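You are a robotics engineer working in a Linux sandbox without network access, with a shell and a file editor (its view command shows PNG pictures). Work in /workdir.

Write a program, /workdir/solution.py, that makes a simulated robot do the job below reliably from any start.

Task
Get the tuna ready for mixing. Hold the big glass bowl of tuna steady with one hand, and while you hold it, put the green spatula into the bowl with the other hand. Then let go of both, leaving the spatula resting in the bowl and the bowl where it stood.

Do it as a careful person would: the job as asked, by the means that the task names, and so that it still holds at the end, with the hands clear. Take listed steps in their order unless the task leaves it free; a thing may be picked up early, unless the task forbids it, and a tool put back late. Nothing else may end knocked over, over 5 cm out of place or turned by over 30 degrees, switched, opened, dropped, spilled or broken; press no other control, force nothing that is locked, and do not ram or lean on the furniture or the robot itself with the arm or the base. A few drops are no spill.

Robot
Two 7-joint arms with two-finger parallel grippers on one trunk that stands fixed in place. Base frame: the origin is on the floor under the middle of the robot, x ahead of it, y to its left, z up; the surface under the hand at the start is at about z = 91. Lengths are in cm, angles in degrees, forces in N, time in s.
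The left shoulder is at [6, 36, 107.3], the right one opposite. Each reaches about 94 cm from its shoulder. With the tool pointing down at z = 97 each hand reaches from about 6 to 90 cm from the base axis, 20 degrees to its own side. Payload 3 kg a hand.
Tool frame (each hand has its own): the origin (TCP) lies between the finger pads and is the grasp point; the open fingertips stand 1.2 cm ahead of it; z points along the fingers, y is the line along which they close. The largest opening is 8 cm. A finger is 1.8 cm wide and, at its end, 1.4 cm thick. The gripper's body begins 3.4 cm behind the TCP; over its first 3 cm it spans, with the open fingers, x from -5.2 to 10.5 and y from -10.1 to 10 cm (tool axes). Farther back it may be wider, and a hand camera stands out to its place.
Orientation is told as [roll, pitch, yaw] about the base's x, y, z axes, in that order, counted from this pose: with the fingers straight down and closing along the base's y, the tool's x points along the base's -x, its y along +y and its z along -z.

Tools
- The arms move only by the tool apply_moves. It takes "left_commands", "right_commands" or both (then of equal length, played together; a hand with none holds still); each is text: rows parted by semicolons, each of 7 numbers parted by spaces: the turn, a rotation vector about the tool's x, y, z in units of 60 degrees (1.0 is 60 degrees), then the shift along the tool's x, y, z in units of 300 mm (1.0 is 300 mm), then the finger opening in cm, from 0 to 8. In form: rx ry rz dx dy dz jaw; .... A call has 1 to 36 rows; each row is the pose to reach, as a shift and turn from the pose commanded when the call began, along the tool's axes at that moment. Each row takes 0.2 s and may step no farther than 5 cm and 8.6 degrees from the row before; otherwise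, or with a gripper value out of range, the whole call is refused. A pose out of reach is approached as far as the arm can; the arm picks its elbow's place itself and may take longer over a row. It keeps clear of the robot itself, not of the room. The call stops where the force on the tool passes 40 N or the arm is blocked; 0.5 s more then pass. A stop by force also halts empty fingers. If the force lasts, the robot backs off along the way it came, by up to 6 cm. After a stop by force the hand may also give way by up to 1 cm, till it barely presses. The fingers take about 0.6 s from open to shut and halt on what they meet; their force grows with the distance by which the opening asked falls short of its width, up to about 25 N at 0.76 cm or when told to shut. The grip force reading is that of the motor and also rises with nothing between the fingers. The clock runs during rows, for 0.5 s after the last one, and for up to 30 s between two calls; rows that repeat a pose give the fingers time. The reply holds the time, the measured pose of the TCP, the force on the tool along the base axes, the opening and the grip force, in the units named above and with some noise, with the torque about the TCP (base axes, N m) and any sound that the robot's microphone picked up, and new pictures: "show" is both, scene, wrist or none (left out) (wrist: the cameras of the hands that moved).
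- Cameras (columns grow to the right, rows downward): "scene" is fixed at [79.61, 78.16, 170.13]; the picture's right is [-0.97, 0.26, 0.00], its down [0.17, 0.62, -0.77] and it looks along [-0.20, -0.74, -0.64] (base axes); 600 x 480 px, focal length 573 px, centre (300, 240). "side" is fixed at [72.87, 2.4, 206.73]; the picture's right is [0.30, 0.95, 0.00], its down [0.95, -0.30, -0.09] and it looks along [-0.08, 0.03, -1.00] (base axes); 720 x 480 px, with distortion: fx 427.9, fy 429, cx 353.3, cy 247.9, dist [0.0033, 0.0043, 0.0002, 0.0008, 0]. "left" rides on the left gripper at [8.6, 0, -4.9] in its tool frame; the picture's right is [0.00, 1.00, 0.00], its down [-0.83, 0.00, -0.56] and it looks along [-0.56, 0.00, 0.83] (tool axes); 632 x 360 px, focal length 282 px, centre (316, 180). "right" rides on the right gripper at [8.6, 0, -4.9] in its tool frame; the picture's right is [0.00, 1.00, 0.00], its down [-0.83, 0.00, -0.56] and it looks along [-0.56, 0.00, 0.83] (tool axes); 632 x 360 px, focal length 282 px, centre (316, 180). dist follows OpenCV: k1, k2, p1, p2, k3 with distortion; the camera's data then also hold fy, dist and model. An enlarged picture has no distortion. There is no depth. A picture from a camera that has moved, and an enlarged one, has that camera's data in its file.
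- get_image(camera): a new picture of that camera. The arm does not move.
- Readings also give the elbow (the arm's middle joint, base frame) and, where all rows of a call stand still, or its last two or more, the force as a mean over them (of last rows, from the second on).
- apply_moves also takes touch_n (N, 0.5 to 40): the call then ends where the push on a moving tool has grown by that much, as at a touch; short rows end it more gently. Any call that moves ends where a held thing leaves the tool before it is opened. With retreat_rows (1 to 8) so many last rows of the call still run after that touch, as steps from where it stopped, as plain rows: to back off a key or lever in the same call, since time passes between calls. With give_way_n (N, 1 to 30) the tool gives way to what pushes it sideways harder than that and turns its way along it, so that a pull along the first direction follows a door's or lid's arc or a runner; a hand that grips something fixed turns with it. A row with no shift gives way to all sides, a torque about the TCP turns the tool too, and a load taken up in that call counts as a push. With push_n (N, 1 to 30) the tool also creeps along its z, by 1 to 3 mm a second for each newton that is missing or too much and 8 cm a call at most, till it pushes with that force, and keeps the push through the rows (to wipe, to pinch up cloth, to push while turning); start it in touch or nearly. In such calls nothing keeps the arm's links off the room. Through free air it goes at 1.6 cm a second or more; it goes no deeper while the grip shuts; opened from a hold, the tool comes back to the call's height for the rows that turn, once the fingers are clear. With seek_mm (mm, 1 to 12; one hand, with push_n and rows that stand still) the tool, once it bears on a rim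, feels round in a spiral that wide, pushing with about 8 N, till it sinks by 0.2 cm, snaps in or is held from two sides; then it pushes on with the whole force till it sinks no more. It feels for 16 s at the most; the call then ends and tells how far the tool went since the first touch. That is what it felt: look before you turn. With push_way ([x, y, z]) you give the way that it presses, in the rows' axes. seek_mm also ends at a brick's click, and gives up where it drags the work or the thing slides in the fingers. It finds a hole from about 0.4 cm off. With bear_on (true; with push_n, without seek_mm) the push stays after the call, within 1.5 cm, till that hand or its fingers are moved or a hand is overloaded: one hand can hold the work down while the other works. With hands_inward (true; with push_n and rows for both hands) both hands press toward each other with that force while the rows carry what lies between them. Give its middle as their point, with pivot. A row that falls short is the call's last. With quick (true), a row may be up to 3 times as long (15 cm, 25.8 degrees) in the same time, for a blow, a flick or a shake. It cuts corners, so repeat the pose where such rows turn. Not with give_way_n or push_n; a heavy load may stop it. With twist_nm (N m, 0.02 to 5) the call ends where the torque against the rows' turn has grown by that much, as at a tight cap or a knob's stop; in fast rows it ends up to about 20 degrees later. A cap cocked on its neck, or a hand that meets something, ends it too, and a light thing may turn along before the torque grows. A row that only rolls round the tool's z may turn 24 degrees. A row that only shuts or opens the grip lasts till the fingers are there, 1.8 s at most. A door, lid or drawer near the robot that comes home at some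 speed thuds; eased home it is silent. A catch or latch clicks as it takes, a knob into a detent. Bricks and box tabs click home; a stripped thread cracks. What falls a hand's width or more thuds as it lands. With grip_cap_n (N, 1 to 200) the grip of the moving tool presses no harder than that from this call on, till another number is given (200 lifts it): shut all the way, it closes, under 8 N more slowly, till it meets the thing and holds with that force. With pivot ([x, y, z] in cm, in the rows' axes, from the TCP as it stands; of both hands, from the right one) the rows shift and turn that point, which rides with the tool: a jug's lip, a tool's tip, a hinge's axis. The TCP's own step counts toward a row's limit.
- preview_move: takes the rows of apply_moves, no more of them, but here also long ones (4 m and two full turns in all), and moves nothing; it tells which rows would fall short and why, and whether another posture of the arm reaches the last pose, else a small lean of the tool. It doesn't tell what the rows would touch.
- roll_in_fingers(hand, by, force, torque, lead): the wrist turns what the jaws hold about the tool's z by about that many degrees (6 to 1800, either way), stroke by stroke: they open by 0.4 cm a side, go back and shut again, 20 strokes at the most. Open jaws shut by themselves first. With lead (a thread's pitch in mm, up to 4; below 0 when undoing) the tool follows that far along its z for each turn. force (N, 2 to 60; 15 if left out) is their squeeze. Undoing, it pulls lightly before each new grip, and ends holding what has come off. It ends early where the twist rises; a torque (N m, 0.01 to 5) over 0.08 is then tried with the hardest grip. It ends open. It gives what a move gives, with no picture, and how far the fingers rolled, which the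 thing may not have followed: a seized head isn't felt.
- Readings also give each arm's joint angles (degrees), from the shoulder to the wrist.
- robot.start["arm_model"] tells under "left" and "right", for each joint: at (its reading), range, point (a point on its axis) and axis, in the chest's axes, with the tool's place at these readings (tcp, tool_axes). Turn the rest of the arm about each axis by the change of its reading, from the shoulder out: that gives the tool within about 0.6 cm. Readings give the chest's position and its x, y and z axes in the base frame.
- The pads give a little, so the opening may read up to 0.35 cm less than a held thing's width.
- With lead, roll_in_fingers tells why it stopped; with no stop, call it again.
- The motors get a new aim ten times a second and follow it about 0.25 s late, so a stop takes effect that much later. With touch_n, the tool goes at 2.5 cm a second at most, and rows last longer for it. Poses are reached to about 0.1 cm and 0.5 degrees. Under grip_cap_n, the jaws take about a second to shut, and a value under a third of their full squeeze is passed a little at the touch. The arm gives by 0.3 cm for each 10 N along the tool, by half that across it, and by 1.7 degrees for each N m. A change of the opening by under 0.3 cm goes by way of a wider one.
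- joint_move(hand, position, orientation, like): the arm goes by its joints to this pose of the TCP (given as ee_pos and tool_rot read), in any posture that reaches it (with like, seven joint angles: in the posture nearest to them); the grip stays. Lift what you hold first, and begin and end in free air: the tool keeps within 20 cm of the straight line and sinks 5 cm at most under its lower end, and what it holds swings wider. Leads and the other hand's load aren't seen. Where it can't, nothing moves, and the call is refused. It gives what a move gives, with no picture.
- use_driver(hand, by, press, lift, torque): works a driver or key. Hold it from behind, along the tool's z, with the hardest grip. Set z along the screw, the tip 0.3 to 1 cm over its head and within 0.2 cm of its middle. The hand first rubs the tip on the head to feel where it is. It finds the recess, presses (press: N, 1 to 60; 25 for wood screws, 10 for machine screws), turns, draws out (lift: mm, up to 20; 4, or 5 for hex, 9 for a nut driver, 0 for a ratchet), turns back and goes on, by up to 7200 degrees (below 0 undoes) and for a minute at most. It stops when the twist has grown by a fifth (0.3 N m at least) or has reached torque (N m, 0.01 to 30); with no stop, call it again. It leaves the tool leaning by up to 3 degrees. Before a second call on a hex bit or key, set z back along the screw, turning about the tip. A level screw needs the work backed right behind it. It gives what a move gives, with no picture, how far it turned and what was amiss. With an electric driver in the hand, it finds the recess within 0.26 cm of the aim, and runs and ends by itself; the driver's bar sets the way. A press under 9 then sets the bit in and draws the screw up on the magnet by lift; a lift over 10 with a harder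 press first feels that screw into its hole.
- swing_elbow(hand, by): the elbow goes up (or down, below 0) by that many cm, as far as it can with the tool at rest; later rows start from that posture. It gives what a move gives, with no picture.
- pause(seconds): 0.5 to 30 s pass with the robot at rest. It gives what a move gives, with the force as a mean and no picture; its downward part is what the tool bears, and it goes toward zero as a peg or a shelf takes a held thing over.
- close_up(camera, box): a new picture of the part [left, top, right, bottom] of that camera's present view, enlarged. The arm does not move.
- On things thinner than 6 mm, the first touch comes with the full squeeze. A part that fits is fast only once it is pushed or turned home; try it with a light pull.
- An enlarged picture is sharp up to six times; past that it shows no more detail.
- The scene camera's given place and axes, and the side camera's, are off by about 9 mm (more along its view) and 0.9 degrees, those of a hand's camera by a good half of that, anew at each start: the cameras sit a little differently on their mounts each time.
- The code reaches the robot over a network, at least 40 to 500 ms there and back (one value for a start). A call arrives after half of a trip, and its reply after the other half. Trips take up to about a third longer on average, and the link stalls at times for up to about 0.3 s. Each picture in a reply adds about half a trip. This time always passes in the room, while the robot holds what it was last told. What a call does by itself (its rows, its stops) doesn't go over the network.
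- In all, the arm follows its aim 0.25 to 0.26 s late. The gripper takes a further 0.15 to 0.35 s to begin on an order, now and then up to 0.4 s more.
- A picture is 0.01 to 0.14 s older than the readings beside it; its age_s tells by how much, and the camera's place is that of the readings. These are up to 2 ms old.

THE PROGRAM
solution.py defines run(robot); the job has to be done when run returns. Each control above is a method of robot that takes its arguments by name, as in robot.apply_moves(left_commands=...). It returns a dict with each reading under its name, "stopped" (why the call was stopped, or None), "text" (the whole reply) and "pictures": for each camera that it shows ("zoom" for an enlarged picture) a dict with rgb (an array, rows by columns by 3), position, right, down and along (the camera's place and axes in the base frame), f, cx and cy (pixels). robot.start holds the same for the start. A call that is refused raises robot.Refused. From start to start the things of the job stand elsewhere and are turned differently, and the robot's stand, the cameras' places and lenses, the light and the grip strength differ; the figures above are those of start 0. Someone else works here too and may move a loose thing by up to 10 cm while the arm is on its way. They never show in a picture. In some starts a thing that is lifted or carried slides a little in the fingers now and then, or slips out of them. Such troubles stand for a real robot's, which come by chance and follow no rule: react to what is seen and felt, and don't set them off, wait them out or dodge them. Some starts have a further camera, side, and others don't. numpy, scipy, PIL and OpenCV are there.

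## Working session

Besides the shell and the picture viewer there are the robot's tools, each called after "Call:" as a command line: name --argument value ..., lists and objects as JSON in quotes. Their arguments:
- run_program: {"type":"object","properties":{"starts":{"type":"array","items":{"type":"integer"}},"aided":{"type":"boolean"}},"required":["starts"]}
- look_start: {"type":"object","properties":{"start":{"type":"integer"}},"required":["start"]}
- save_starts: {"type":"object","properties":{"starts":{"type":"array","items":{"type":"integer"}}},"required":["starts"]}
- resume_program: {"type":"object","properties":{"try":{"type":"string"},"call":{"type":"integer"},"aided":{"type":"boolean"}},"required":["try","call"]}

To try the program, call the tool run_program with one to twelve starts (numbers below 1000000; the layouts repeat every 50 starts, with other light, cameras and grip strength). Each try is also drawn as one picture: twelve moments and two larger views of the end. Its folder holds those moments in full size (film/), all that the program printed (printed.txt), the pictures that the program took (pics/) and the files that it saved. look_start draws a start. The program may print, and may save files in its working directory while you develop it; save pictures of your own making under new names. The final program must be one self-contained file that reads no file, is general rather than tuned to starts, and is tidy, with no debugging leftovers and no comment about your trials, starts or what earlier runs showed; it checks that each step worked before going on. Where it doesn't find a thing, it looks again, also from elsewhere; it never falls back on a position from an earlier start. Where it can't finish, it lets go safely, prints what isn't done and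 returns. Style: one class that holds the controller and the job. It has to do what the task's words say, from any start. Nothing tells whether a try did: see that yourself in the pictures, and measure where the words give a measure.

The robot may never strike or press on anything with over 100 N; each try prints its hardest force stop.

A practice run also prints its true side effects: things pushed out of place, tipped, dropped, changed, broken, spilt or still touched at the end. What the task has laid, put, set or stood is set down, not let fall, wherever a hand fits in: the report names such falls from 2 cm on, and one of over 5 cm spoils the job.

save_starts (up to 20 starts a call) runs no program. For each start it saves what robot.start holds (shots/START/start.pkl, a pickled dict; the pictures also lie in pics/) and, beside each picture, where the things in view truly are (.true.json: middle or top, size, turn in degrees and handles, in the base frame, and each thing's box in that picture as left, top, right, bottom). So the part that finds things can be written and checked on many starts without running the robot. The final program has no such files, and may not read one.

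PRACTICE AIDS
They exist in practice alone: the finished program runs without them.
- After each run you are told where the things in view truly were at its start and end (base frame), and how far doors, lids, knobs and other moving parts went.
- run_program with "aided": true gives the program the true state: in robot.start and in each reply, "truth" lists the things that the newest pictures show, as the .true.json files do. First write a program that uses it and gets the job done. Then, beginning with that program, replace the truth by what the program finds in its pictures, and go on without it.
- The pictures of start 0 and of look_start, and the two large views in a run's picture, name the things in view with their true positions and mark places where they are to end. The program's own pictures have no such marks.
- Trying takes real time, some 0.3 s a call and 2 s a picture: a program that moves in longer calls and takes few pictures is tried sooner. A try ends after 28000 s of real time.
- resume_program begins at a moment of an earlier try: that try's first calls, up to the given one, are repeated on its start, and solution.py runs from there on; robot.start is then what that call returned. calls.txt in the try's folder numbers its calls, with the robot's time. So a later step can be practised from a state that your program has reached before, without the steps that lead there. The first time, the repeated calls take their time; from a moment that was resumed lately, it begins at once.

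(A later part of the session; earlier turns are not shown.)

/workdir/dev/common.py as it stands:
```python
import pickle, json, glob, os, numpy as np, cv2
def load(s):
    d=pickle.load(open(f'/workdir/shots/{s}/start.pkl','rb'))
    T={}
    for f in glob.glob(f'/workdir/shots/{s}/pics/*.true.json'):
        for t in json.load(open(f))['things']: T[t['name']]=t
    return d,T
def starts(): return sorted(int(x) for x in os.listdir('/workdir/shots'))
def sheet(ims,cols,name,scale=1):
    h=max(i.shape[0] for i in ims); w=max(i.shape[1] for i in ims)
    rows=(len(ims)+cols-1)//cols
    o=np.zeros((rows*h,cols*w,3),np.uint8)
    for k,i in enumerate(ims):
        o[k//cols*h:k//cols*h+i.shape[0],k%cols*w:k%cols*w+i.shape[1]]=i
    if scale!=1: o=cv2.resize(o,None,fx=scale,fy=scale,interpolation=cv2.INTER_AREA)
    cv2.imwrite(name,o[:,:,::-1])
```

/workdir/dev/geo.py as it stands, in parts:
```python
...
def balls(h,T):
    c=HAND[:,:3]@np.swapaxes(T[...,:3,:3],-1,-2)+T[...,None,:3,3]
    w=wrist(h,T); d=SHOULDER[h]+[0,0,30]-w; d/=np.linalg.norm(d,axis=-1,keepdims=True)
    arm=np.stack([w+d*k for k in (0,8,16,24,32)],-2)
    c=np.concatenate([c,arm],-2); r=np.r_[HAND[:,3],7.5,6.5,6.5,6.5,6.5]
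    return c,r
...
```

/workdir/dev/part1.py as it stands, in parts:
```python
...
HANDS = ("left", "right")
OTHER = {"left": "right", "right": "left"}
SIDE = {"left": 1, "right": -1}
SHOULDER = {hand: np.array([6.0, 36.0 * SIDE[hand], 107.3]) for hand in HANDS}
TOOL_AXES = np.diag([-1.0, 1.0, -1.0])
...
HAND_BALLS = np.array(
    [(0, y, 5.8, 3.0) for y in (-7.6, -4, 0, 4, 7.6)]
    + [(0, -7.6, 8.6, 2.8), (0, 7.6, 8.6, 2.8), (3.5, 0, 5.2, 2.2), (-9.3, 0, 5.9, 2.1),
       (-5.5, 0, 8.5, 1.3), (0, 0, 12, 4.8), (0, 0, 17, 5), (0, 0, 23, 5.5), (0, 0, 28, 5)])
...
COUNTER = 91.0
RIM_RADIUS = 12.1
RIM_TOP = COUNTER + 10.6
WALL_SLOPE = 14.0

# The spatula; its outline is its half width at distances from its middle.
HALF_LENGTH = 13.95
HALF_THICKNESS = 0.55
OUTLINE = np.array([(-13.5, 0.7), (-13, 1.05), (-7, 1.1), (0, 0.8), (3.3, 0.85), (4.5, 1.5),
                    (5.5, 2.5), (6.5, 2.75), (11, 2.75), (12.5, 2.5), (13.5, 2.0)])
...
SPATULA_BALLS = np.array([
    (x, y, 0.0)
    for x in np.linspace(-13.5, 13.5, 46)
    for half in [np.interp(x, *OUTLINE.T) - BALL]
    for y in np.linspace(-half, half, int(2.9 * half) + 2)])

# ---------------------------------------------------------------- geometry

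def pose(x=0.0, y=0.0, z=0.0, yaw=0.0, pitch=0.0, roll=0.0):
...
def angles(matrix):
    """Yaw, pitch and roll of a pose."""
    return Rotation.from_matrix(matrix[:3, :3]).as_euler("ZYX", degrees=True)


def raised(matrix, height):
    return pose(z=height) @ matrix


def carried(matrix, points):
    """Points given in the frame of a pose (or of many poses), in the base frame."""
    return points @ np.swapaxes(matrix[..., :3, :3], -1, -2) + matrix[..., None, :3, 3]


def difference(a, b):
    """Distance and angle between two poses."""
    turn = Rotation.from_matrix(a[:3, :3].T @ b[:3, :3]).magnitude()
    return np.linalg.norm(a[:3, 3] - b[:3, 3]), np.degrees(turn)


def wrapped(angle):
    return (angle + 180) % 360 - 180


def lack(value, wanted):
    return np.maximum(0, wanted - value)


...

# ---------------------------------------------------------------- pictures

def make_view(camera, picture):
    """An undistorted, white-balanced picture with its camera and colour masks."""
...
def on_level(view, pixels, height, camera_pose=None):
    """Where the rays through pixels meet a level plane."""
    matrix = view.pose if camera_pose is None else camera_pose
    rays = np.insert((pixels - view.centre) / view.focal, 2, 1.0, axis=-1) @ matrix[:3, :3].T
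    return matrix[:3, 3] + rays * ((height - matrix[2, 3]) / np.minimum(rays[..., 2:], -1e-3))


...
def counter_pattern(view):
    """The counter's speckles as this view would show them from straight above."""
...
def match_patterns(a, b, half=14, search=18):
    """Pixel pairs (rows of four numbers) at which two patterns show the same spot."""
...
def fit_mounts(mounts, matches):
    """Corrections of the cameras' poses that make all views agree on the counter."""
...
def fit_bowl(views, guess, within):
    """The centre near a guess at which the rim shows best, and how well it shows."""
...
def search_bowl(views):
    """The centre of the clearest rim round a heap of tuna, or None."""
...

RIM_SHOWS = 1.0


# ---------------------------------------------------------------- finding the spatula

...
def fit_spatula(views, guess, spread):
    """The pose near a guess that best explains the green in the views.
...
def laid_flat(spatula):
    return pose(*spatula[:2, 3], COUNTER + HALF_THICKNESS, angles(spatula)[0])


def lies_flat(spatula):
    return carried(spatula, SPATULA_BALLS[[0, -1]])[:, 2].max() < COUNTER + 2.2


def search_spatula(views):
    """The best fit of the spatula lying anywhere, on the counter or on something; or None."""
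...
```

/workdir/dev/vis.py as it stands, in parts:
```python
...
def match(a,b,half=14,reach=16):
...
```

```bash
cd /workdir/dev; python3 - <<'E'
s=open('part1.py').read()
s=s.replace("\n\nRIM_SHOWS = 1.0\n","")
s=s.replace("WALL_SLOPE = 14.0\n","WALL_SLOPE = 14.0\nRIM_SHOWS = 1.1         # least score of a rim that is really there\n")
s=s.replace("""# ---------------------------------------------------------------- geometry
""","""# The handling; places on the spatula are told from the blade's tip.
GRIP_AT = 23.0          # where the fingers take the handle
FINGERS_TO_RIM = 3.5    # how far outside the rim they let it go
DEPTH = (16.0, 19.5)    # least and usual length of spatula inside the rim
CARRY_HEIGHT = 13.0     # over the counter, to pass above the rim
OPEN = 6.0
ATTEMPTS = 8


# ---------------------------------------------------------------- geometry
""")
open('part1.py','w').write(s)
E
cat > part2.py <<'E'


# ---------------------------------------------------------------- what the arms can do

def wrist(hand, poses):
    """Where the forearm ends."""
    up = poses[..., :3, 2]
    flange = poses[..., :3, 3] + 21 * up
    outward = flange - SHOULDER[hand]
    outward = outward - up * (outward * up).sum(axis=-1, keepdims=True)
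    return flange - 8.8 * outward / np.linalg.norm(outward, axis=-1, keepdims=True)


def reach_margin(hand, poses):
    """How far the arm is from being stretched out or folded up."""
    distance = np.linalg.norm(wrist(hand, poses) - SHOULDER[hand], axis=-1)
    return np.minimum(71.9 - distance, distance - 22)


def easy_yaw(hand, poses):
    """The yaw at which the last joint would be in the middle of its range."""
    way = poses[..., :3, 3] - SHOULDER[hand]
    return np.degrees(np.arctan2(way[..., 1], way[..., 0])) - 45 * SIDE[hand]


def twist(hand, poses):
    """How far the last joint is from the middle of its range, which ends at 164."""
    return wrapped(np.degrees(np.arctan2(poses[..., 1, 0], poses[..., 0, 0])) - easy_yaw(hand, poses))


def within_reach(hand, target):
    """The pose, shifted toward or away from the shoulder as far as the arm needs."""
    way = (target[:3, 3] - SHOULDER[hand]) * [1, 1, 0]
    way /= np.linalg.norm(way)
    options = np.array([pose(*(way * shift)) @ target for shift in sorted(range(-40, 20), key=abs)])
    return options[np.argmax(reach_margin(hand, options) > 2.5)]


def park_pose(hand):
    return pose(42, 38 * SIDE[hand], COUNTER + 35)


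def arm_balls(hand, poses):
    """Centres and radii of balls that cover hand and forearm."""
    end = wrist(hand, poses)
    way = SHOULDER[hand] + [0, 0, 30] - end
    way /= np.linalg.norm(way, axis=-1, keepdims=True)
    forearm = np.stack([end + way * length for length in (0, 8, 16, 24, 32)], axis=-2)
    return (np.concatenate([carried(poses, HAND_BALLS[:, :3]), forearm], axis=-2),
            np.r_[HAND_BALLS[:, 3], 7.5, 6.5, 6.5, 6.5, 6.5])


def spatula_balls(poses):
    """Centres and radii of a few balls that cover the spatula."""
    along = np.linspace(-12, 11.5, 9)
    return carried(poses, np.outer(along, [1, 0, 0])), np.interp(along, *OUTLINE.T) + 0.3


def gap(a, b):
    """The least distance between two sets of balls."""
    distance = np.linalg.norm(a[0][..., :, None, :] - b[0][..., None, :, :], axis=-1)
    return (distance - a[1][:, None] - b[1]).min(axis=(-1, -2))


def bowl_gap(bowl, balls):
    """The least distance between balls and the bowl's wall."""
    centres, radii = balls
    level = np.minimum(centres[..., 2], RIM_TOP - 0.3)
    wall = RIM_RADIUS - 0.05 * (RIM_TOP - level) ** 2
    outside = np.linalg.norm(centres[..., :2] - bowl, axis=-1) - wall
    return (np.hypot(outside, centres[..., 2] - level) - 0.35 - radii).min(axis=-1)


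def column_gap(balls):
    """The least distance between balls and the columns that bear the shoulders."""
    centres, radii = balls
    return np.min([np.linalg.norm(centres[..., :2] - SHOULDER[hand][:2], axis=-1) - radii - 10
                   for hand in HANDS], axis=(0, -1))


def way_between(hand, start, goal, shares, start_yaw=None, about=(0, 0, 0), turn_shares=None):
    """Poses at shares of the way from start to goal.

    The point `about` of the hand goes straight, and the hand turns the way round
    that its last joint allows.
    """
    first, last = angles(start), angles(goal)
    first[0] = easy_yaw(hand, start) + twist(hand, start) if start_yaw is None else start_yaw
    short_way = first[0] + wrapped(last[0] - first[0])
    stays_near = abs(short_way - first[0]) < 30 and abs(short_way - easy_yaw(hand, goal)) < 200
    last[0] = short_way if stays_near else easy_yaw(hand, goal) + twist(hand, goal)
    turn_shares = shares if turn_shares is None else turn_shares
    poses = np.tile(np.eye(4), (len(shares), 1, 1))
    poses[:, :3, :3] = Rotation.from_euler(
        "ZYX", first + np.outer(turn_shares, last - first), degrees=True).as_matrix()
    about = np.asarray(about, float)
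    here, there = (matrix[:3, :3] @ about + matrix[:3, 3] for matrix in (start, goal))
    poses[:, :3, 3] = here + np.outer(shares, there - here) - poses[:, :3, :3] @ about
    return poses


# ---------------------------------------------------------------- planning

def hold_pose(bowl, around, flip, lean):
    """A hand that pinches the rim, `around` degrees round the bowl."""
    return (pose(*bowl, RIM_TOP - 0.6, around + 90) @ pose(y=0.1 - RIM_RADIUS, roll=WALL_SLOPE)
            @ pose(yaw=flip, pitch=lean))


def grip_pose(at, tilt, flip=0):
    """A hand in the spatula's frame, its fingertips just over the spatula's underside."""
    fingertips = 1.2 * np.cos(np.radians(tilt)) + 0.9 * abs(np.sin(np.radians(tilt)))
    return pose(HALF_LENGTH - at, 0, fingertips + 0.15 - HALF_THICKNESS, 0, -tilt) @ pose(yaw=flip)


def rest_pose(bowl, around, slope, roll, depth):
    """The spatula with its handle on the rim, `around` degrees round the bowl."""
    return (pose(*bowl, RIM_TOP, around + 180) @ pose(x=-RIM_RADIUS, pitch=slope)
            @ pose(x=depth - HALF_LENGTH, z=HALF_THICKNESS, roll=roll))


def before_bowl(bowl, spatula):
    """The spatula drawn back along itself till its blade is over the rim."""
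    way = spatula[:2, 0] / np.linalg.norm(spatula[:2, 0])
    tip = spatula[:2, 3] + HALF_LENGTH * spatula[:2, 0]
    return raised(spatula @ pose(x=-max(0, (tip - bowl) @ way + RIM_RADIUS + 2)), 2.5)


def lifted(bowl, spatula):
    """The spatula taken clear of where it lies."""
    if over_bowl(bowl, spatula):
        return before_bowl(bowl, spatula)
    return raised(spatula, CARRY_HEIGHT)


def over_bowl(bowl, spatula):
    return np.linalg.norm(carried(spatula, np.array([[10.0, 0, 0]]))[0, :2] - bowl) < RIM_RADIUS - 2


def rests_in_bowl(bowl, spatula):
    """Whether the blade lies down in the bowl, with the spatula's weight well inside the rim."""
    blade, middle = carried(spatula, np.array([[10.0, 0, 0], [0, 0, 0]]))
    return (np.linalg.norm(blade[:2] - bowl) < 8 and blade[2] < RIM_TOP - 2
            and np.linalg.norm(middle[:2] - bowl) < RIM_RADIUS - 1 and middle[2] > COUNTER + 4)


def hold_options(hand, bowl):
    """Ways for a hand to hold the rim, with their costs."""
    ways = np.array(list(itertools.product(
        SIDE[hand] * np.arange(70, 171, 10), (0, 180), (-20, -10, 0, 10, 20))))
    poses = np.array([hold_pose(bowl, *way) for way in ways])
    reach = reach_margin(hand, raised(poses, 5))
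    turn = abs(twist(hand, poses))
    room = bowl_gap(bowl, arm_balls(hand, poses))
    cost = lack(reach, 4) + lack(160 - turn, 25) / 10 + abs(ways[:, 2]) / 15 + 2 * lack(room, 1.2)
    fit = (reach > 1) & (turn < 160) & (room > 0.5)
    return SimpleNamespace(ways=ways[fit], poses=poses[fit], cost=cost[fit])


def rest_options(hand, bowl, grip):
    """Ways for a hand with this grip to lay the spatula in the bowl, with their costs."""
    depth = min(HALF_LENGTH - grip[0, 3] - FINGERS_TO_RIM, DEPTH[1])
    ways = np.array(list(itertools.product(
        SIDE[hand] * np.arange(100, 181, 10), (20, 16, 12, 8), (0, -12, 12, -24, 24), [depth])))
    poses = np.array([rest_pose(bowl, *way) for way in ways]) @ grip
    reach = reach_margin(hand, raised(poses, 2.5))
    room = bowl_gap(bowl, arm_balls(hand, poses))
    cost = lack(reach, 3) + (20 - ways[:, 1]) / 5 + abs(ways[:, 2]) / 10 + lack(room, 2)
    fit = (reach > 0.7) & (room > 1) & (depth >= DEPTH[0])
    return SimpleNamespace(ways=ways[fit], poses=poses[fit], cost=cost[fit])


def grip_cost(hand, bowl, spatula, grip):
    """How awkward it is to take or leave the spatula at this pose; infinite if impossible."""
    poses = np.array([raised(spatula, height) for height in (0, 3, 6, 9)] + [lifted(bowl, spatula)]) @ grip
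    reach = reach_margin(hand, poses).min()
    room = bowl_gap(bowl, arm_balls(hand, poses)).min()
    if reach < 1 or room < 1:
        return np.inf
    return lack(reach, 3) + lack(room, 3) + lack(160 - abs(twist(hand, poses[0])), 15) / 10


def crowding(gaps):
    """The cost of two hands coming this near each other."""
    return np.where(gaps < 2, np.inf, lack(gaps, 6) / 2)


def carry_way(hand, grip, start, goal, other_balls, start_yaw=None):
    """Hand poses that carry the spatula between two poses, and the least room on the way.

    The spatula turns about its middle: on the way, or else first, midway or last.
    """
    steps = np.linspace(0, 1, 25)
    held = np.linalg.inv(grip)
    options = []
    for shares, turn_shares in ((steps, steps), *(
            (np.interp(steps, (0, at / 2, at / 2 + 0.5, 1), (0, at, at, 1)),
             np.clip(2 * steps - at, 0, 1)) for at in (0, 0.5, 1))):
        poses = way_between(hand, start @ grip, goal @ grip, shares, start_yaw, held[:3, 3], turn_shares)
        load = spatula_balls(poses @ held)
        room = min(gap(other_balls, arm_balls(hand, poses)).min(), gap(other_balls, load).min(),
                   column_gap(load).min(), 2 + 2 * reach_margin(hand, poses).min())
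        options.append((poses, room))
    return max(options, key=lambda option: min(option[1], 6))


def job_plans(bowl, spatula, holds):
    """Plans for the whole job, best first; `holds` gives the hold options by hand."""
    plans = []
    for (holder, hold), at, tilt in itertools.product(holds.items(), (GRIP_AT, 20.5), (20, 10, 0)):
        picker, grip = OTHER[holder], grip_pose(at, tilt)
        cost = grip_cost(picker, bowl, spatula, grip) + (20 - tilt) / 10 + (GRIP_AT - at)
        if np.isinf(cost) or not len(hold.ways):
            continue
        rest = rest_options(picker, bowl, grip)
        centres, radii = arm_balls(holder, hold.poses)
        taking = np.array([spatula, lifted(bowl, spatula)]) @ grip
        at_grip = gap((centres[:, None], radii), arm_balls(picker, taking)).min(axis=1)
        at_rest = gap((centres[:, None], radii), arm_balls(picker, rest.poses))
        costs = cost + (hold.cost + crowding(at_grip))[:, None] + rest.cost + crowding(at_rest)
        for _ in range(3):
            if not np.isfinite(costs).any():
                break
            i, j = np.unravel_index(costs.argmin(), costs.shape)
            way, room = carry_way(picker, grip, lifted(bowl, spatula),
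                                  before_bowl(bowl, rest_pose(bowl, *rest.ways[j])), (centres[i], radii))
            plans.append(SimpleNamespace(
                cost=costs[i, j] + crowding(room), holder=holder, picker=picker, grip=grip,
                hold=hold.ways[i], rest=rest.ways[j], carry=way))
            costs[at_rest < at_rest[i, j] + 2] = np.inf
    return sorted((plan for plan in plans if np.isfinite(plan.cost)), key=lambda plan: plan.cost)


def aside_plans(bowl, spatula, bare):
    """Plans to lay the spatula where it is easier to take, best first.

    `bare` holds points at which the counter was seen to be bare.
    """
    holds = {hand: hold_options(hand, bowl) for hand in HANDS}
    grips = [(hand, grip_pose(at, tilt, flip), abs(at - 19) / 4 + abs(tilt) / 20)
             for hand, at, tilt, flip in itertools.product(HANDS, (23, 19, 15, 12), (0, 15, -15), (0, 180))]
    grips = [(hand, grip, cost + grip_cost(hand, bowl, spatula, grip)) for hand, grip, cost in grips]
    grips = sorted((entry for entry in grips if np.isfinite(entry[2])), key=lambda entry: entry[2])[:8]
    bare = np.vstack([bare, carried(spatula, SPATULA_BALLS)[:, :2]]) if lies_flat(spatula) else bare
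    spots = []
    for x, y, turn in itertools.product(range(-24, 25, 6), range(-24, 25, 6), range(-120, 121, 30)):
        spot = laid_flat(pose(x, y) @ spatula @ pose(yaw=turn))
        centres = spatula_balls(spot)[0][:, :2]
        if (np.linalg.norm(centres - bowl, axis=1).min() > RIM_RADIUS + 5
                and np.linalg.norm(centres[:, None] - bare, axis=-1).min(axis=1).max() < 3.7):
            spots.append((np.hypot(x, y) / 8 + abs(turn) / 60, spot))
    plans = []
    for effort, spot in sorted(spots, key=lambda entry: entry[0]):
        usual = [grip_cost(hand, bowl, spot, grip_pose(GRIP_AT, 20)) for hand in HANDS]
        cost, hand, grip = min(
            ((cost + grip_cost(hand, bowl, spot, grip), hand, grip) for hand, grip, cost in grips),
            key=lambda entry: entry[0], default=(np.inf, None, None)) if min(usual) < 0.5 else (np.inf,) * 3
        after = job_plans(bowl, spot, holds) if np.isfinite(cost) else None
        if after:
            way, room = carry_way(hand, grip, lifted(bowl, spatula), lifted(bowl, spot),
                                  arm_balls(OTHER[hand], park_pose(OTHER[hand])))
            if room > 2:
                plans.append(SimpleNamespace(cost=effort + cost + after[0].cost + crowding(room),
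                                             picker=hand, grip=grip, spot=spot, carry=way))
        if len(plans) == 8:
            break
    return sorted(plans, key=lambda plan: plan.cost)


# ---------------------------------------------------------------- the job

class TunaJob:
    """Controls the robot. A step that finds it hasn't worked raises RuntimeError."""

    def __init__(self, robot):
        self.robot = robot
        self.readings = dict(robot.start)
        self.jaws = {hand: 8.0 for hand in HANDS}
        self.mounts = {camera: np.zeros(6) for camera in robot.start["pictures"]}
        self.fixed_cameras = [camera for camera in self.mounts if camera not in HANDS]
        self.patterns = []
        self.matches = []
        self.bowl = None
        self.spatula = None
        self.holder = None      # the hand on the bowl, and its way of holding
        self.hold = None
        self.carrier = None     # the hand that has the spatula, and its pose in the spatula's frame
        self.grip = None
        self.counter_spot = None
        self.set_down = False   # whether the spatula was set down in the held bowl

    # ---- the job's steps

    def run(self):
        views = self.learn([make_view(*entry) for entry in self.robot.start["pictures"].items()])
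        for _ in range(ATTEMPTS):
            try:
                if self.attempt(views):
                    print("Done: the spatula rests in the bowl and both hands are clear.")
                    return
            except (RuntimeError, self.robot.Refused) as trouble:
                print(f"Starting over: {trouble}")
            views = None
        self.give_up()

    def attempt(self, views):
        """Goes on from whatever state things are in; tells whether the job is done."""
        self.free_hands()
        self.survey(views or self.look())
        if not (self.set_down and rests_in_bowl(self.bowl, self.spatula)):
            self.set_down = False
            plan = self.choose_plan()
            if plan is None:
                self.lay_spatula_aside()
                return False
            if self.holder is None:
                self.park(plan.picker)
                self.take_hold(plan.holder, plan.hold)
            self.pick_up(plan.picker, plan.grip)
            self.put_in_bowl(plan.rest)
            self.survey(self.look())
            if not rests_in_bowl(self.bowl, self.spatula):
                raise RuntimeError("the spatula doesn't lie well in the bowl")
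        self.release_bowl()
        self.survey(self.look())
        return rests_in_bowl(self.bowl, self.spatula)

    def choose_plan(self):
        """The best plan that the arms can follow, keeping the hold on the bowl if it can."""
        if self.holder:
            kept = SimpleNamespace(ways=[self.hold], poses=self.pose(self.holder)[None], cost=np.zeros(1))
            plan = self.first_possible(job_plans(self.bowl, self.spatula, {self.holder: kept}))
            if plan:
                return plan
            self.release_bowl()
        holds = {hand: hold_options(hand, self.bowl) for hand in HANDS}
        return self.first_possible(job_plans(self.bowl, self.spatula, holds))

    def first_possible(self, plans):
        for plan in plans[:12]:
            steps = []
            if self.holder is None:
                hold = hold_pose(self.bowl, *plan.hold)
                steps = [(plan.picker, park_pose(plan.picker)),
                         (plan.holder, self.bowl_outlook(plan.holder, hold)), (plan.holder, hold)]
            rest = rest_pose(self.bowl, *plan.rest) @ plan.grip
            steps += self.carry_steps(plan) + [(plan.picker, raised(rest, 2.5)), (plan.picker, rest)]
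            if self.can_follow(steps):
                return plan
        return None

    def carry_steps(self, plan):
        taking = self.spatula @ plan.grip
        poses = [self.spatula_outlook(plan.picker, taking), taking, *plan.carry[::6]]
        return [(plan.picker, step) for step in poses]

    def take_hold(self, hand, way):
        """Pinches the bowl's rim, looking at it anew at each stage of the approach."""
        self.move(hand, self.bowl_outlook(hand, hold_pose(self.bowl, *way)), jaw=OPEN)
        self.refine_bowl(self.look([hand, *self.fixed_cameras]))
        self.move(hand, hold_pose(self.bowl, *way) @ pose(z=4.5), speed=2.5)
        self.refine_bowl(self.look([hand, *self.fixed_cameras]))
        if not self.move(hand, hold_pose(self.bowl, *way), speed=0.5, touch=3):
            raise RuntimeError("the fingers met something on their way round the rim")
        self.refine_bowl(self.look([hand, *self.fixed_cameras]))
        self.move(hand, hold_pose(self.bowl, *way), speed=0.3)
        self.set_jaws(hand, 0, force=20, rows=9)
        if not self.grips(hand, 0.25, 1.3):
            raise RuntimeError("the fingers didn't close on the rim")
        self.holder, self.hold = hand, way

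    def pick_up(self, hand, grip):
        """Takes the spatula, looking at it anew at each stage of the approach, and lifts it clear."""
        self.move(hand, self.spatula_outlook(hand, self.spatula @ grip), jaw=OPEN)
        self.refine_spatula(self.look([hand, *self.fixed_cameras]))
        self.move(hand, raised(self.spatula @ grip, 5), speed=2.5)
        self.refine_spatula(self.look([hand] if lies_flat(self.spatula) else None))
        if lies_flat(self.spatula):
            self.lower_to_counter(hand, self.spatula @ grip)
            self.refine_spatula(self.look([hand]))
            self.counter_spot = self.spatula
        elif not self.move(hand, self.spatula @ grip, speed=0.5, touch=2):
            raise RuntimeError("the fingers met something on their way to the handle")
        self.set_jaws(hand, 0, force=200, rows=6)
        if not self.grips(hand, 1.2, 2.7):
            raise RuntimeError("the fingers didn't close on the handle")
        self.carrier, self.grip = hand, grip
        self.move(hand, raised(self.pose(hand), 2.5), speed=1)
        self.check_grip([hand])
        self.move(hand, lifted(self.bowl, self.spatula) @ grip, speed=2)
        self.check_grip([hand])

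    def put_in_bowl(self, way):
        """Slides the blade in over the rim, lets it sink on the tuna and lays the handle on the rim."""
        hand = self.carrier
        way = self.best_rest(way)
        self.carry_to(before_bowl(self.bowl, rest_pose(self.bowl, *way)))
        self.check_grip()
        way = self.best_rest(way)
        self.move(hand, before_bowl(self.bowl, rest_pose(self.bowl, *way)) @ self.grip, speed=1.5)
        self.check_hold()
        if not self.move(hand, raised(rest_pose(self.bowl, *way), 2.5) @ self.grip, speed=1, touch=5):
            raise RuntimeError("the spatula met something on its way into the bowl")
        self.check_grip()
        rest = rest_pose(self.bowl, *self.best_rest(way)) @ self.grip
        self.move(hand, raised(rest, 1.2), speed=0.4, touch=4)
        self.check_hold()
        self.set_jaws(hand, 0, force=3, rows=10)
        self.move(hand, raised(rest, -1.2), speed=0.2, touch=2)
        self.check_hold()
        self.set_jaws(hand, OPEN - 1)
        self.carrier, self.set_down = None, True
        self.withdraw(hand)

    def best_rest(self, planned):
        """The way to lay the spatula in the bowl that suits the grip as it now is."""
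        rest = rest_options(self.carrier, self.bowl, self.grip)
        gaps = gap(arm_balls(self.holder, self.pose(self.holder)), arm_balls(self.carrier, rest.poses))
        cost = rest.cost + crowding(gaps) + abs(rest.ways - planned)[:, :3].sum(axis=1) / 5
        if not np.isfinite(cost).any():
            raise RuntimeError("the spatula has slid too far in the fingers")
        return rest.ways[cost.argmin()]

    def release_bowl(self):
        if self.holder:
            hand, self.holder = self.holder, None
            self.withdraw(hand)

    # ---- putting things right

    def lay_spatula_aside(self):
        """Moves the spatula to where a hand can take it while the other holds the bowl."""
        for hand in HANDS:
            self.park(hand)
        self.survey(self.look())
        bare = np.vstack([on_level(view, pairs[:, :2], COUNTER)[:, :2] for view, _, pairs in self.matches])
        for plan in aside_plans(self.bowl, self.spatula, bare):
            if self.can_follow(self.carry_steps(plan) + [(plan.picker, plan.spot @ plan.grip)]):
                self.pick_up(plan.picker, plan.grip)
                self.counter_spot = plan.spot
                self.lay_on_counter()
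                return
        raise RuntimeError("no hand can get at the spatula")

    def lay_on_counter(self):
        """Sets the carried spatula down at a spot known to be free."""
        hand = self.carrier
        now = self.pose(hand) @ np.linalg.inv(self.grip)
        if now[2, 3] < COUNTER + CARRY_HEIGHT - 1 or over_bowl(self.bowl, now):
            self.move(hand, lifted(self.bowl, now if over_bowl(self.bowl, now) else laid_flat(now))
                      @ self.grip, speed=1.5)
        flip = 0 if self.grip[0, 0] > 0 else 180
        tilt = np.clip(-angles(self.grip @ pose(yaw=flip))[1], -20, 20)
        self.grip = grip_pose(HALF_LENGTH - self.grip[0, 3], tilt, flip)
        self.carry_to(raised(self.counter_spot, CARRY_HEIGHT))
        self.move(hand, raised(self.counter_spot @ self.grip, 5), speed=2)
        self.move(hand, raised(self.counter_spot @ self.grip, -0.6), speed=0.4, touch=3)
        self.carrier = None
        self.withdraw(hand)

    def free_hands(self):
        """After a step that failed, gets every hand but the one on the bowl out of the way."""
        if self.carrier and not self.grips(self.carrier, 1.2, 2.7):
            self.carrier = None
        if self.carrier:
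            self.lay_on_counter()
        if self.holder and not self.grips(self.holder, 0.25, 1.3):
            self.holder = None
        for hand in HANDS:
            if hand != self.holder and (self.jaws[hand] < 8 or self.pose(hand)[2, 3] < COUNTER + 25):
                self.withdraw(hand)

    def give_up(self):
        for step in (self.free_hands, self.free_hands, self.release_bowl):
            try:
                step()
            except (RuntimeError, self.robot.Refused) as trouble:
                print(f"While letting go: {trouble}")
        if self.set_down:
            print("Not done: the spatula was set down, but it wasn't seen to rest in the bowl.")
        else:
            print("Not done: the spatula hasn't been put into the bowl.")

    # ---- checks

    def grips(self, hand, thinnest, thickest):
        return self.jaws[hand] == 0 and thinnest < self.readings[f"{hand}_gripper_width"] < thickest

    def check_hold(self):
        if not self.grips(self.holder, 0.25, 1.3):
            raise RuntimeError("the bowl is no longer held")

    def check_grip(self, cameras=None):
        """Finds how the spatula now sits in the fingers."""
        hand = self.carrier
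        expected = self.pose(hand) @ np.linalg.inv(self.grip)
        fit = fit_spatula(self.look(cameras, learn=False), expected, (2, 0.3, 2, 1.5, 12, 2))
        if not fit.views:
            raise RuntimeError("the spatula isn't where it should be in the fingers")
        self.grip = np.linalg.inv(fit.pose) @ self.pose(hand)

    def refine_bowl(self, views):
        centre, score = fit_bowl(views, self.bowl, 2)
        if score < RIM_SHOWS:
            raise RuntimeError("the bowl is no longer where it was seen")
        self.bowl = centre

    def refine_spatula(self, views):
        spread = (2, 2, 0, 8, 0, 0) if lies_flat(self.spatula) else (1, 1, 1, 4, 4, 8)
        fit = fit_spatula(views, self.spatula, spread)
        shift, turn = difference(fit.pose, self.spatula)
        if not fit.sure or shift > 2 or turn > 12:
            raise RuntimeError("the spatula is no longer where it was seen")
        self.spatula = fit.pose

    # ---- looking

    def look(self, cameras=None, learn=True):
        views = [make_view(camera, self.robot.get_image(camera=camera)["pictures"][camera])
                 for camera in cameras or self.mounts]
        return self.learn(views) if learn else self.corrected(views)

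    def learn(self, views):
        """Refines the cameras' mounts from the counter's pattern in new views."""
        for view in self.corrected(views):
            if view.camera in self.fixed_cameras and len(self.patterns) >= 8:
                continue
            pattern = counter_pattern(view)
            found = [(view, other, match_patterns(pattern, known)) for other, known in self.patterns
                     if view.camera in HANDS or other.camera != view.camera]
            found.sort(key=lambda match: -len(match[2]))
            self.matches += [match for match in found[:4] if len(match[2]) >= 6]
            if len(self.patterns) < 8:
                self.patterns.append((view, pattern))
        if self.matches:
            self.mounts = fit_mounts(self.mounts, self.matches)
        return self.corrected(views)

    def corrected(self, views):
        for view in views:
            view.pose = view.given @ pose(*self.mounts[view.camera])
        return views

    def survey(self, views):
        """Finds bowl and spatula, looking from further places as long as one is missing."""
        free = [hand for hand in HANDS if hand != self.holder]
        outlooks = [(hand, pose(x, y * SIDE[hand], COUNTER + 35, yaw * SIDE[hand], pitch))
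                    for x, y, yaw, pitch in ((42, 38, 0, 0), (42, 14, 0, 15), (58, 20, -25, 10), (45, 45, 40, 15))
                    for hand in free]
        while True:
            bowl = self.bowl if self.holder else search_bowl(views)
            fit = search_spatula(views)
            if bowl is not None and fit and fit.sure and fit.views > 1:
                self.bowl, self.spatula = bowl, fit.pose
                return
            if not outlooks:
                raise RuntimeError(f"can't find the {'bowl' if bowl is None else 'spatula'}")
            hand, outlook = outlooks.pop(0)
            if self.can_follow([(hand, outlook)]):
                self.move(hand, outlook)
                views = views[-6:] + self.look([hand, *self.fixed_cameras])
                self.park(hand)

    @staticmethod
    def bowl_outlook(hand, hold):
        return within_reach(hand, hold @ pose(x=-2, z=15))

    @staticmethod
    def spatula_outlook(hand, taking):
        return within_reach(hand, pose(*taking[:2, 3], taking[2, 3] + 20, angles(taking)[0]))

    # ---- moving

    def pose(self, hand):
        roll, pitch, yaw = self.readings[f"{hand}_tool_rot"]
        return pose(*self.readings[f"{hand}_ee_pos"], yaw, pitch, roll)

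    def yaw(self, hand):
        """The hand's yaw, with the whole turns that its last joint implies."""
        now = self.pose(hand)
        rough = easy_yaw(hand, now) + SIDE[hand] * (self.readings[f"{hand}_joint angles"][6] + 45)
        return rough + wrapped(angles(now)[0] - rough)

    def rows(self, hand, poses):
        """Poses as the text of a command; the turn goes on smoothly past half a turn."""
        relative = np.linalg.inv(self.pose(hand)) @ np.array(poses)
        rows, last = [], np.zeros(3)
        for step in relative:
            turn = Rotation.from_matrix(step[:3, :3]).as_rotvec(degrees=True)
            other_way = turn * (1 - 360 / max(np.linalg.norm(turn), 1e-9))
            last = min((turn, other_way), key=lambda option: np.linalg.norm(option - last))
            numbers = [*(TOOL_AXES @ last / 60), *(TOOL_AXES @ step[:3, 3] / 30), self.jaws[hand]]
            rows.append(" ".join(f"{number:.4f}" for number in numbers))
        return "; ".join(rows)

    def can_follow(self, steps):
        """Asks the robot whether its arms can go through (hand, pose) steps, one after the other."""
        tracks = {hand: [self.pose(hand)] for hand in HANDS}
        for hand, goal in steps:
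            start_yaw = self.yaw(hand) if len(tracks[hand]) == 1 else None
            way = way_between(hand, tracks[hand][-1], goal, np.linspace(0, 1, 9), start_yaw)
            turn = 8 * difference(way[0], way[1])[1]
            for step in way[[8] if turn < 60 else [4, 8] if turn < 120 else [2, 4, 6, 8]]:
                tracks[hand].append(step)
                tracks[OTHER[hand]].append(tracks[OTHER[hand]][-1])
        try:
            reply = self.robot.preview_move(
                **{f"{hand}_commands": self.rows(hand, tracks[hand][1:]) for hand in HANDS})
        except self.robot.Refused:
            return True
        return "fall short" not in reply["text"]

    def command(self, hand, poses, **options):
        reply = self.robot.apply_moves(**{f"{hand}_commands": self.rows(hand, poses)}, **options)
        self.readings.update(reply)
        if hand == self.carrier and self.jaws[hand] == 0 and not self.grips(hand, 1.2, 2.7):
            raise RuntimeError("the spatula has slipped out of the fingers")
        return reply["stopped"]

    def follow(self, hand, way, speed=3.5, touch=None):
        """Goes through closely spaced poses at `speed` cm a row, starting and ending gently.

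        With `touch`, it tells whether the hand got to the end without meeting that force.
        """
        steps = [max(shift / speed, turn / min(7, 2.5 * speed), 1e-6)
                 for shift, turn in map(difference, way[:-1], way[1:])]
        marks = np.r_[0, np.cumsum(steps)]
        ramp = [0.3, 0.7] if marks[-1] > 3 and not touch else []
        paces = np.r_[ramp, np.ones(int(np.ceil(marks[-1] - 2 * sum(ramp)))), ramp[::-1]]
        poses = []
        for place in np.interp(np.cumsum(paces) / paces.sum() * marks[-1], marks, np.arange(len(way))):
            i = min(int(place), len(way) - 2)
            step = np.linalg.inv(way[i]) @ way[i + 1]
            part = pose(*(step[:3, 3] * (place - i)))
            part[:3, :3] = Rotation.from_rotvec(
                Rotation.from_matrix(step[:3, :3]).as_rotvec() * (place - i)).as_matrix()
            poses.append(way[i] @ part)
        for chunk in np.array_split(np.array(poses), (len(poses) - 1) // 24 + 1):
            stopped = self.command(hand, chunk, **({"touch_n": touch} if touch else {}))
            if stopped and touch:
                return False
            shift, turn = difference(self.pose(hand), chunk[-1])
            if stopped or shift > 2 or turn > 6:
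                raise RuntimeError(f"the {hand} arm didn't get where it was sent ({stopped})")
        return True

    def move(self, hand, goal, speed=3.5, jaw=None, touch=None):
        if jaw is not None:
            self.jaws[hand] = jaw
        way = way_between(hand, self.pose(hand), goal, np.linspace(0, 1, 13), self.yaw(hand))
        return self.follow(hand, way, speed, touch)

    def carry_to(self, spatula):
        hand = self.carrier
        way, _ = carry_way(hand, self.grip, self.pose(hand) @ np.linalg.inv(self.grip), spatula,
                           arm_balls(OTHER[hand], self.pose(OTHER[hand])), self.yaw(hand))
        self.follow(hand, way, speed=2.5)

    def lower_to_counter(self, hand, goal):
        """Feels for the counter with the open fingertips and stays just above it."""
        if self.move(hand, raised(goal, 1.5), speed=0.5, touch=3):
            self.move(hand, raised(goal, -0.6), speed=0.2, touch=2.5)
        height = self.pose(hand)[2, 3] - goal[2, 3]
        if height > 0.45:
            raise RuntimeError("the fingers met something on their way to the handle")
        self.move(hand, raised(goal, max(height + 0.12, -0.3)), speed=0.2)

    def set_jaws(self, hand, opening, force=200, rows=5):
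        self.jaws[hand] = opening
        self.command(hand, [self.pose(hand)] * rows, grip_cap_n=force)

    def withdraw(self, hand):
        """Opens the fingers, draws them out upward and parks the hand."""
        if self.jaws[hand] < OPEN - 1:
            self.set_jaws(hand, OPEN - 1)
        now = self.pose(hand)
        if now[2, 3] < COUNTER + 22:
            self.move(hand, now @ pose(z=3), speed=1)
            self.move(hand, within_reach(hand, raised(now, COUNTER + 25 - now[2, 3])), speed=2.5)
        self.park(hand)

    def park(self, hand):
        if difference(self.pose(hand), park_pose(hand))[0] > 1 or self.jaws[hand] < 8:
            self.move(hand, park_pose(hand), jaw=8.0)


def run(robot):
    TunaJob(robot).run()
E
cat > debug.py <<'E'


# ================= development logging =================
import time as _time, traceback as _tb
np.set_printoptions(precision=2, suppress=True, linewidth=200)
class _Spy:
    def __init__(s, r):
        s.r = r; s.start = r.start; s.Refused = r.Refused; s.T = {}; s.n = 0; s.t = 0; s.see(r.start)
        if NO_SIDE:
            s.start = dict(r.start); s.start['pictures'] = {k: v for k, v in r.start['pictures'].items() if k != 'side'}
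    def see(s, o):
        s.t = o.get('time', s.t)
        for t in o.get('truth', []):
            if t['name'] in ('glass mixing bowl', 'green spatula'):
                old = s.T.get(t['name']); s.T[t['name']] = t
    def __getattr__(s, k):
        def f(**a):
            s.n += 1
            try: o = getattr(s.r, k)(**a)
            except s.r.Refused as e: print('   REFUSED', k, e); raise
            s.see(o)
            if k == 'preview_move': print('   preview', o['text'][:260])
            if k == 'apply_moves':
                extra = [l for l in o['text'].split('\n') if not l.startswith(('left_', 'right_', 'chest', 'time', 'left joints', 'right joints')) and 'changed by as much' not in l]
                if extra: print('   call', s.n, 't', s.t, extra)
            return o
        return f
def _sp(T): return np.r_[T[:3, 3], angles(T)]
class Dev(TunaJob):
    def tr(s, n):
        t = s.robot.T.get(n); return t and (t['centre'], t['yaw'], t['tilt'])
    def log(s, *a): print('[%d %.0fs]' % (s.robot.n, s.robot.t), *a)
    def hand(s, h): return h, _sp(s.pose(h)), 'w', s.readings[h + '_gripper_width'], s.readings[h + '_grip_force'], 'F', s.readings[h + '_ft_force'], 'M', s.readings[h + '_torque']
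    def survey(s, v):
        super().survey(v); s.log('survey bowl', s.bowl, s.tr('glass mixing bowl'), 'spat', _sp(s.spatula), s.tr('green spatula'))
    def refine_bowl(s, v):
        c, sc = fit_bowl(v, s.bowl, 2); s.log('bowl', c, '%.1f' % sc, s.tr('glass mixing bowl')); super().refine_bowl(v)
    def refine_spatula(s, v):
        try: super().refine_spatula(v)
        finally: s.log('spat', _sp(s.spatula), s.tr('green spatula'))
    def check_grip(s, *a):
        try: super().check_grip(*a)
        finally: s.log('grip', _sp(s.grip), 'spat', _sp(s.pose(s.carrier) @ np.linalg.inv(s.grip)), s.tr('green spatula'))
    def choose_plan(s):
        p = super().choose_plan()
        s.log('plan', p and (round(float(p.cost), 1), p.picker, _sp(p.grip), p.hold, p.rest)); return p
    def best_rest(s, w):
        r = super().best_rest(w)
        if abs(r - w)[:3].sum() > 0: s.log('rest changed', r)
        return r
    def set_jaws(s, h, o, **k):
        s.log('before jaws', o, k, *s.hand(h)) if s.carrier == h else None
        super().set_jaws(h, o, **k)
        if s.carrier == h and s.robot.T and TRUTH_LOOK: s.robot.get_image(camera=h); s.log('   true', s.tr('green spatula'))
        elif o == 0: s.log('jaws', o, *s.hand(h), s.readings[h + '_joint angles'])
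NO_SIDE = False; TRUTH_LOOK = True
def run(robot):
    t = _time.process_time(); j = Dev(_Spy(robot)); j.run(); print('cpu %.1f' % (_time.process_time() - t))
E
cat > build.sh <<'E'
#!/bin/sh
cd /workdir/dev
if [ "$1" = final ]; then cat part1.py part2.py > ../solution.py; else cat part1.py part2.py debug.py $2 > ../solution.py; fi
cat part1.py part2.py > sol.py; python3 -m py_compile ../solution.py
E
chmod +x build.sh; ./build.sh dev
cat > t_plan2.py <<'E'
from common import *
from sol import *
import time
np.set_printoptions(precision=1,suppress=True,linewidth=200)
sp_=lambda T: np.r_[T[:3,3],angles(T)]
for s in range(20):
    d,T=load(s); C=np.array(T['glass mixing bowl']['centre'][:2]); sp=T['green spatula']; S=laid_flat(pose(*sp['centre'],sp['yaw']))
    t=time.time(); P=job_plans(C,S,{h:hold_options(h,C) for h in HANDS}); t=time.time()-t
    if P: p=P[0]; print(s,len(P),'%.1fs cost %.1f'%(t,p.cost),p.picker,sp_(p.grip),p.hold,p.rest)
    else:
        class R: start=d
        j=TunaJob(R); j.learn([make_view(*e) for e in d['pictures'].items()])
        bare=np.vstack([on_level(v,p[:,:2],COUNTER)[:,:2] for v,_,p in j.matches])
        t=time.time(); A=aside_plans(C,S,bare); print(s,'aside',time.time()-t,sp_(S))
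        for a in A[:3]: print('    ',a.cost,a.picker,sp_(a.grip),sp_(a.spot))
E
OMP_NUM_THREADS=1 python3 t_plan2.py
```

```text
0 16 1.2s cost 0.8 left [ -9.1   0.    1.    0.  -20.    0. ] [-120  180    0] [150.   16.    0.   19.5]
1 6 0.1s cost 7.4 left [ -9.1   0.    1.    0.  -20.    0. ] [-130    0    0] [130.    8.   24.   19.5]
2 24 2.9s cost 0.0 right [ -9.1   0.    1.    0.  -20.    0. ] [80  0  0] [-100.    20.     0.    19.5]
3 10 0.9s cost 1.8 left [ -9.1   0.    0.9   0.  -10.    0. ] [-100    0    0] [130.   20.    0.   19.5]
4 12 1.9s cost 0.0 left [ -9.1   0.    1.    0.  -20.    0. ] [-70   0   0] [100.   20.    0.   19.5]
5 24 2.3s cost 0.0 right [ -9.1   0.    1.    0.  -20.    0. ] [100   0   0] [-100.    20.     0.    19.5]
6 19 1.9s cost 0.3 left [ -9.1   0.    1.    0.  -20.    0. ] [-100    0    0] [110.   20.    0.   19.5]
7 aside 9.18360710144043 [  55.9  -11.8   91.5 -157.     0.     0. ]
     1.5 left [ -5.1   0.    0.8 180.    0.    0. ] [ 55.9 -11.8  91.5 113.    0.    0. ]
     1.5606601717798212 left [ -5.1   0.    0.8 180.    0.    0. ] [ 49.9 -17.8  91.5 173.    0.    0. ]
     1.6480864914761781 right [ -5.1   0.    0.8 180.    0.    0. ] [ 55.9 -11.8  91.5 -97.    0.    0. ]
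8 12 1.0s cost 3.0 left [ -9.1   0.    1.    0.  -20.    0. ] [-110    0    0] [110.   20.    0.   19.5]
9 31 1.0s cost 1.2 right [ -9.1   0.    1.    0.  -20.    0. ] [150   0   0] [-120.    20.     0.    19.5]
10 20 2.4s cost 0.0 right [ -9.1   0.    1.    0.  -20.    0. ] [100   0   0] [-100.    20.     0.    19.5]
11 1 0.6s cost 16.5 right [ -6.6   0.    1.    0.  -20.    0. ] [ 70 180 -20] [-100.    8.    0.   17.]
12 14 1.5s cost 1.4 left [ -9.1   0.    1.    0.  -20.    0. ] [-120    0    0] [120.   20.    0.   19.5]
13 22 2.4s cost 0.0 left [ -9.1   0.    1.    0.  -20.    0. ] [-90   0   0] [100.   20.    0.   19.5]
14 16 0.5s cost 0.4 left [ -9.1   0.    1.    0.  -20.    0. ] [-120  180    0] [150.   20.    0.   19.5]
15 16 0.9s cost 0.0 left [ -9.1   0.    1.    0.  -20.    0. ] [-130    0    0] [130.   20.    0.   19.5]
16 14 1.2s cost 2.8 left [ -9.1   0.    1.    0.  -20.    0. ] [-100    0    0] [110.   20.    0.   19.5]
17 6 0.1s cost 5.4 left [ -9.1   0.    1.    0.  -20.    0. ] [-130    0    0] [130.    8.   24.   19.5]
18 14 2.0s cost 0.0 left [ -9.1   0.    1.    0.  -20.    0. ] [-100    0    0] [100.   20.    0.   19.5]
19 16 0.4s cost 3.3 left [ -9.1   0.    1.    0.  -20.    0. ] [-140  180   10] [140.   12.    0.   19.5]
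```

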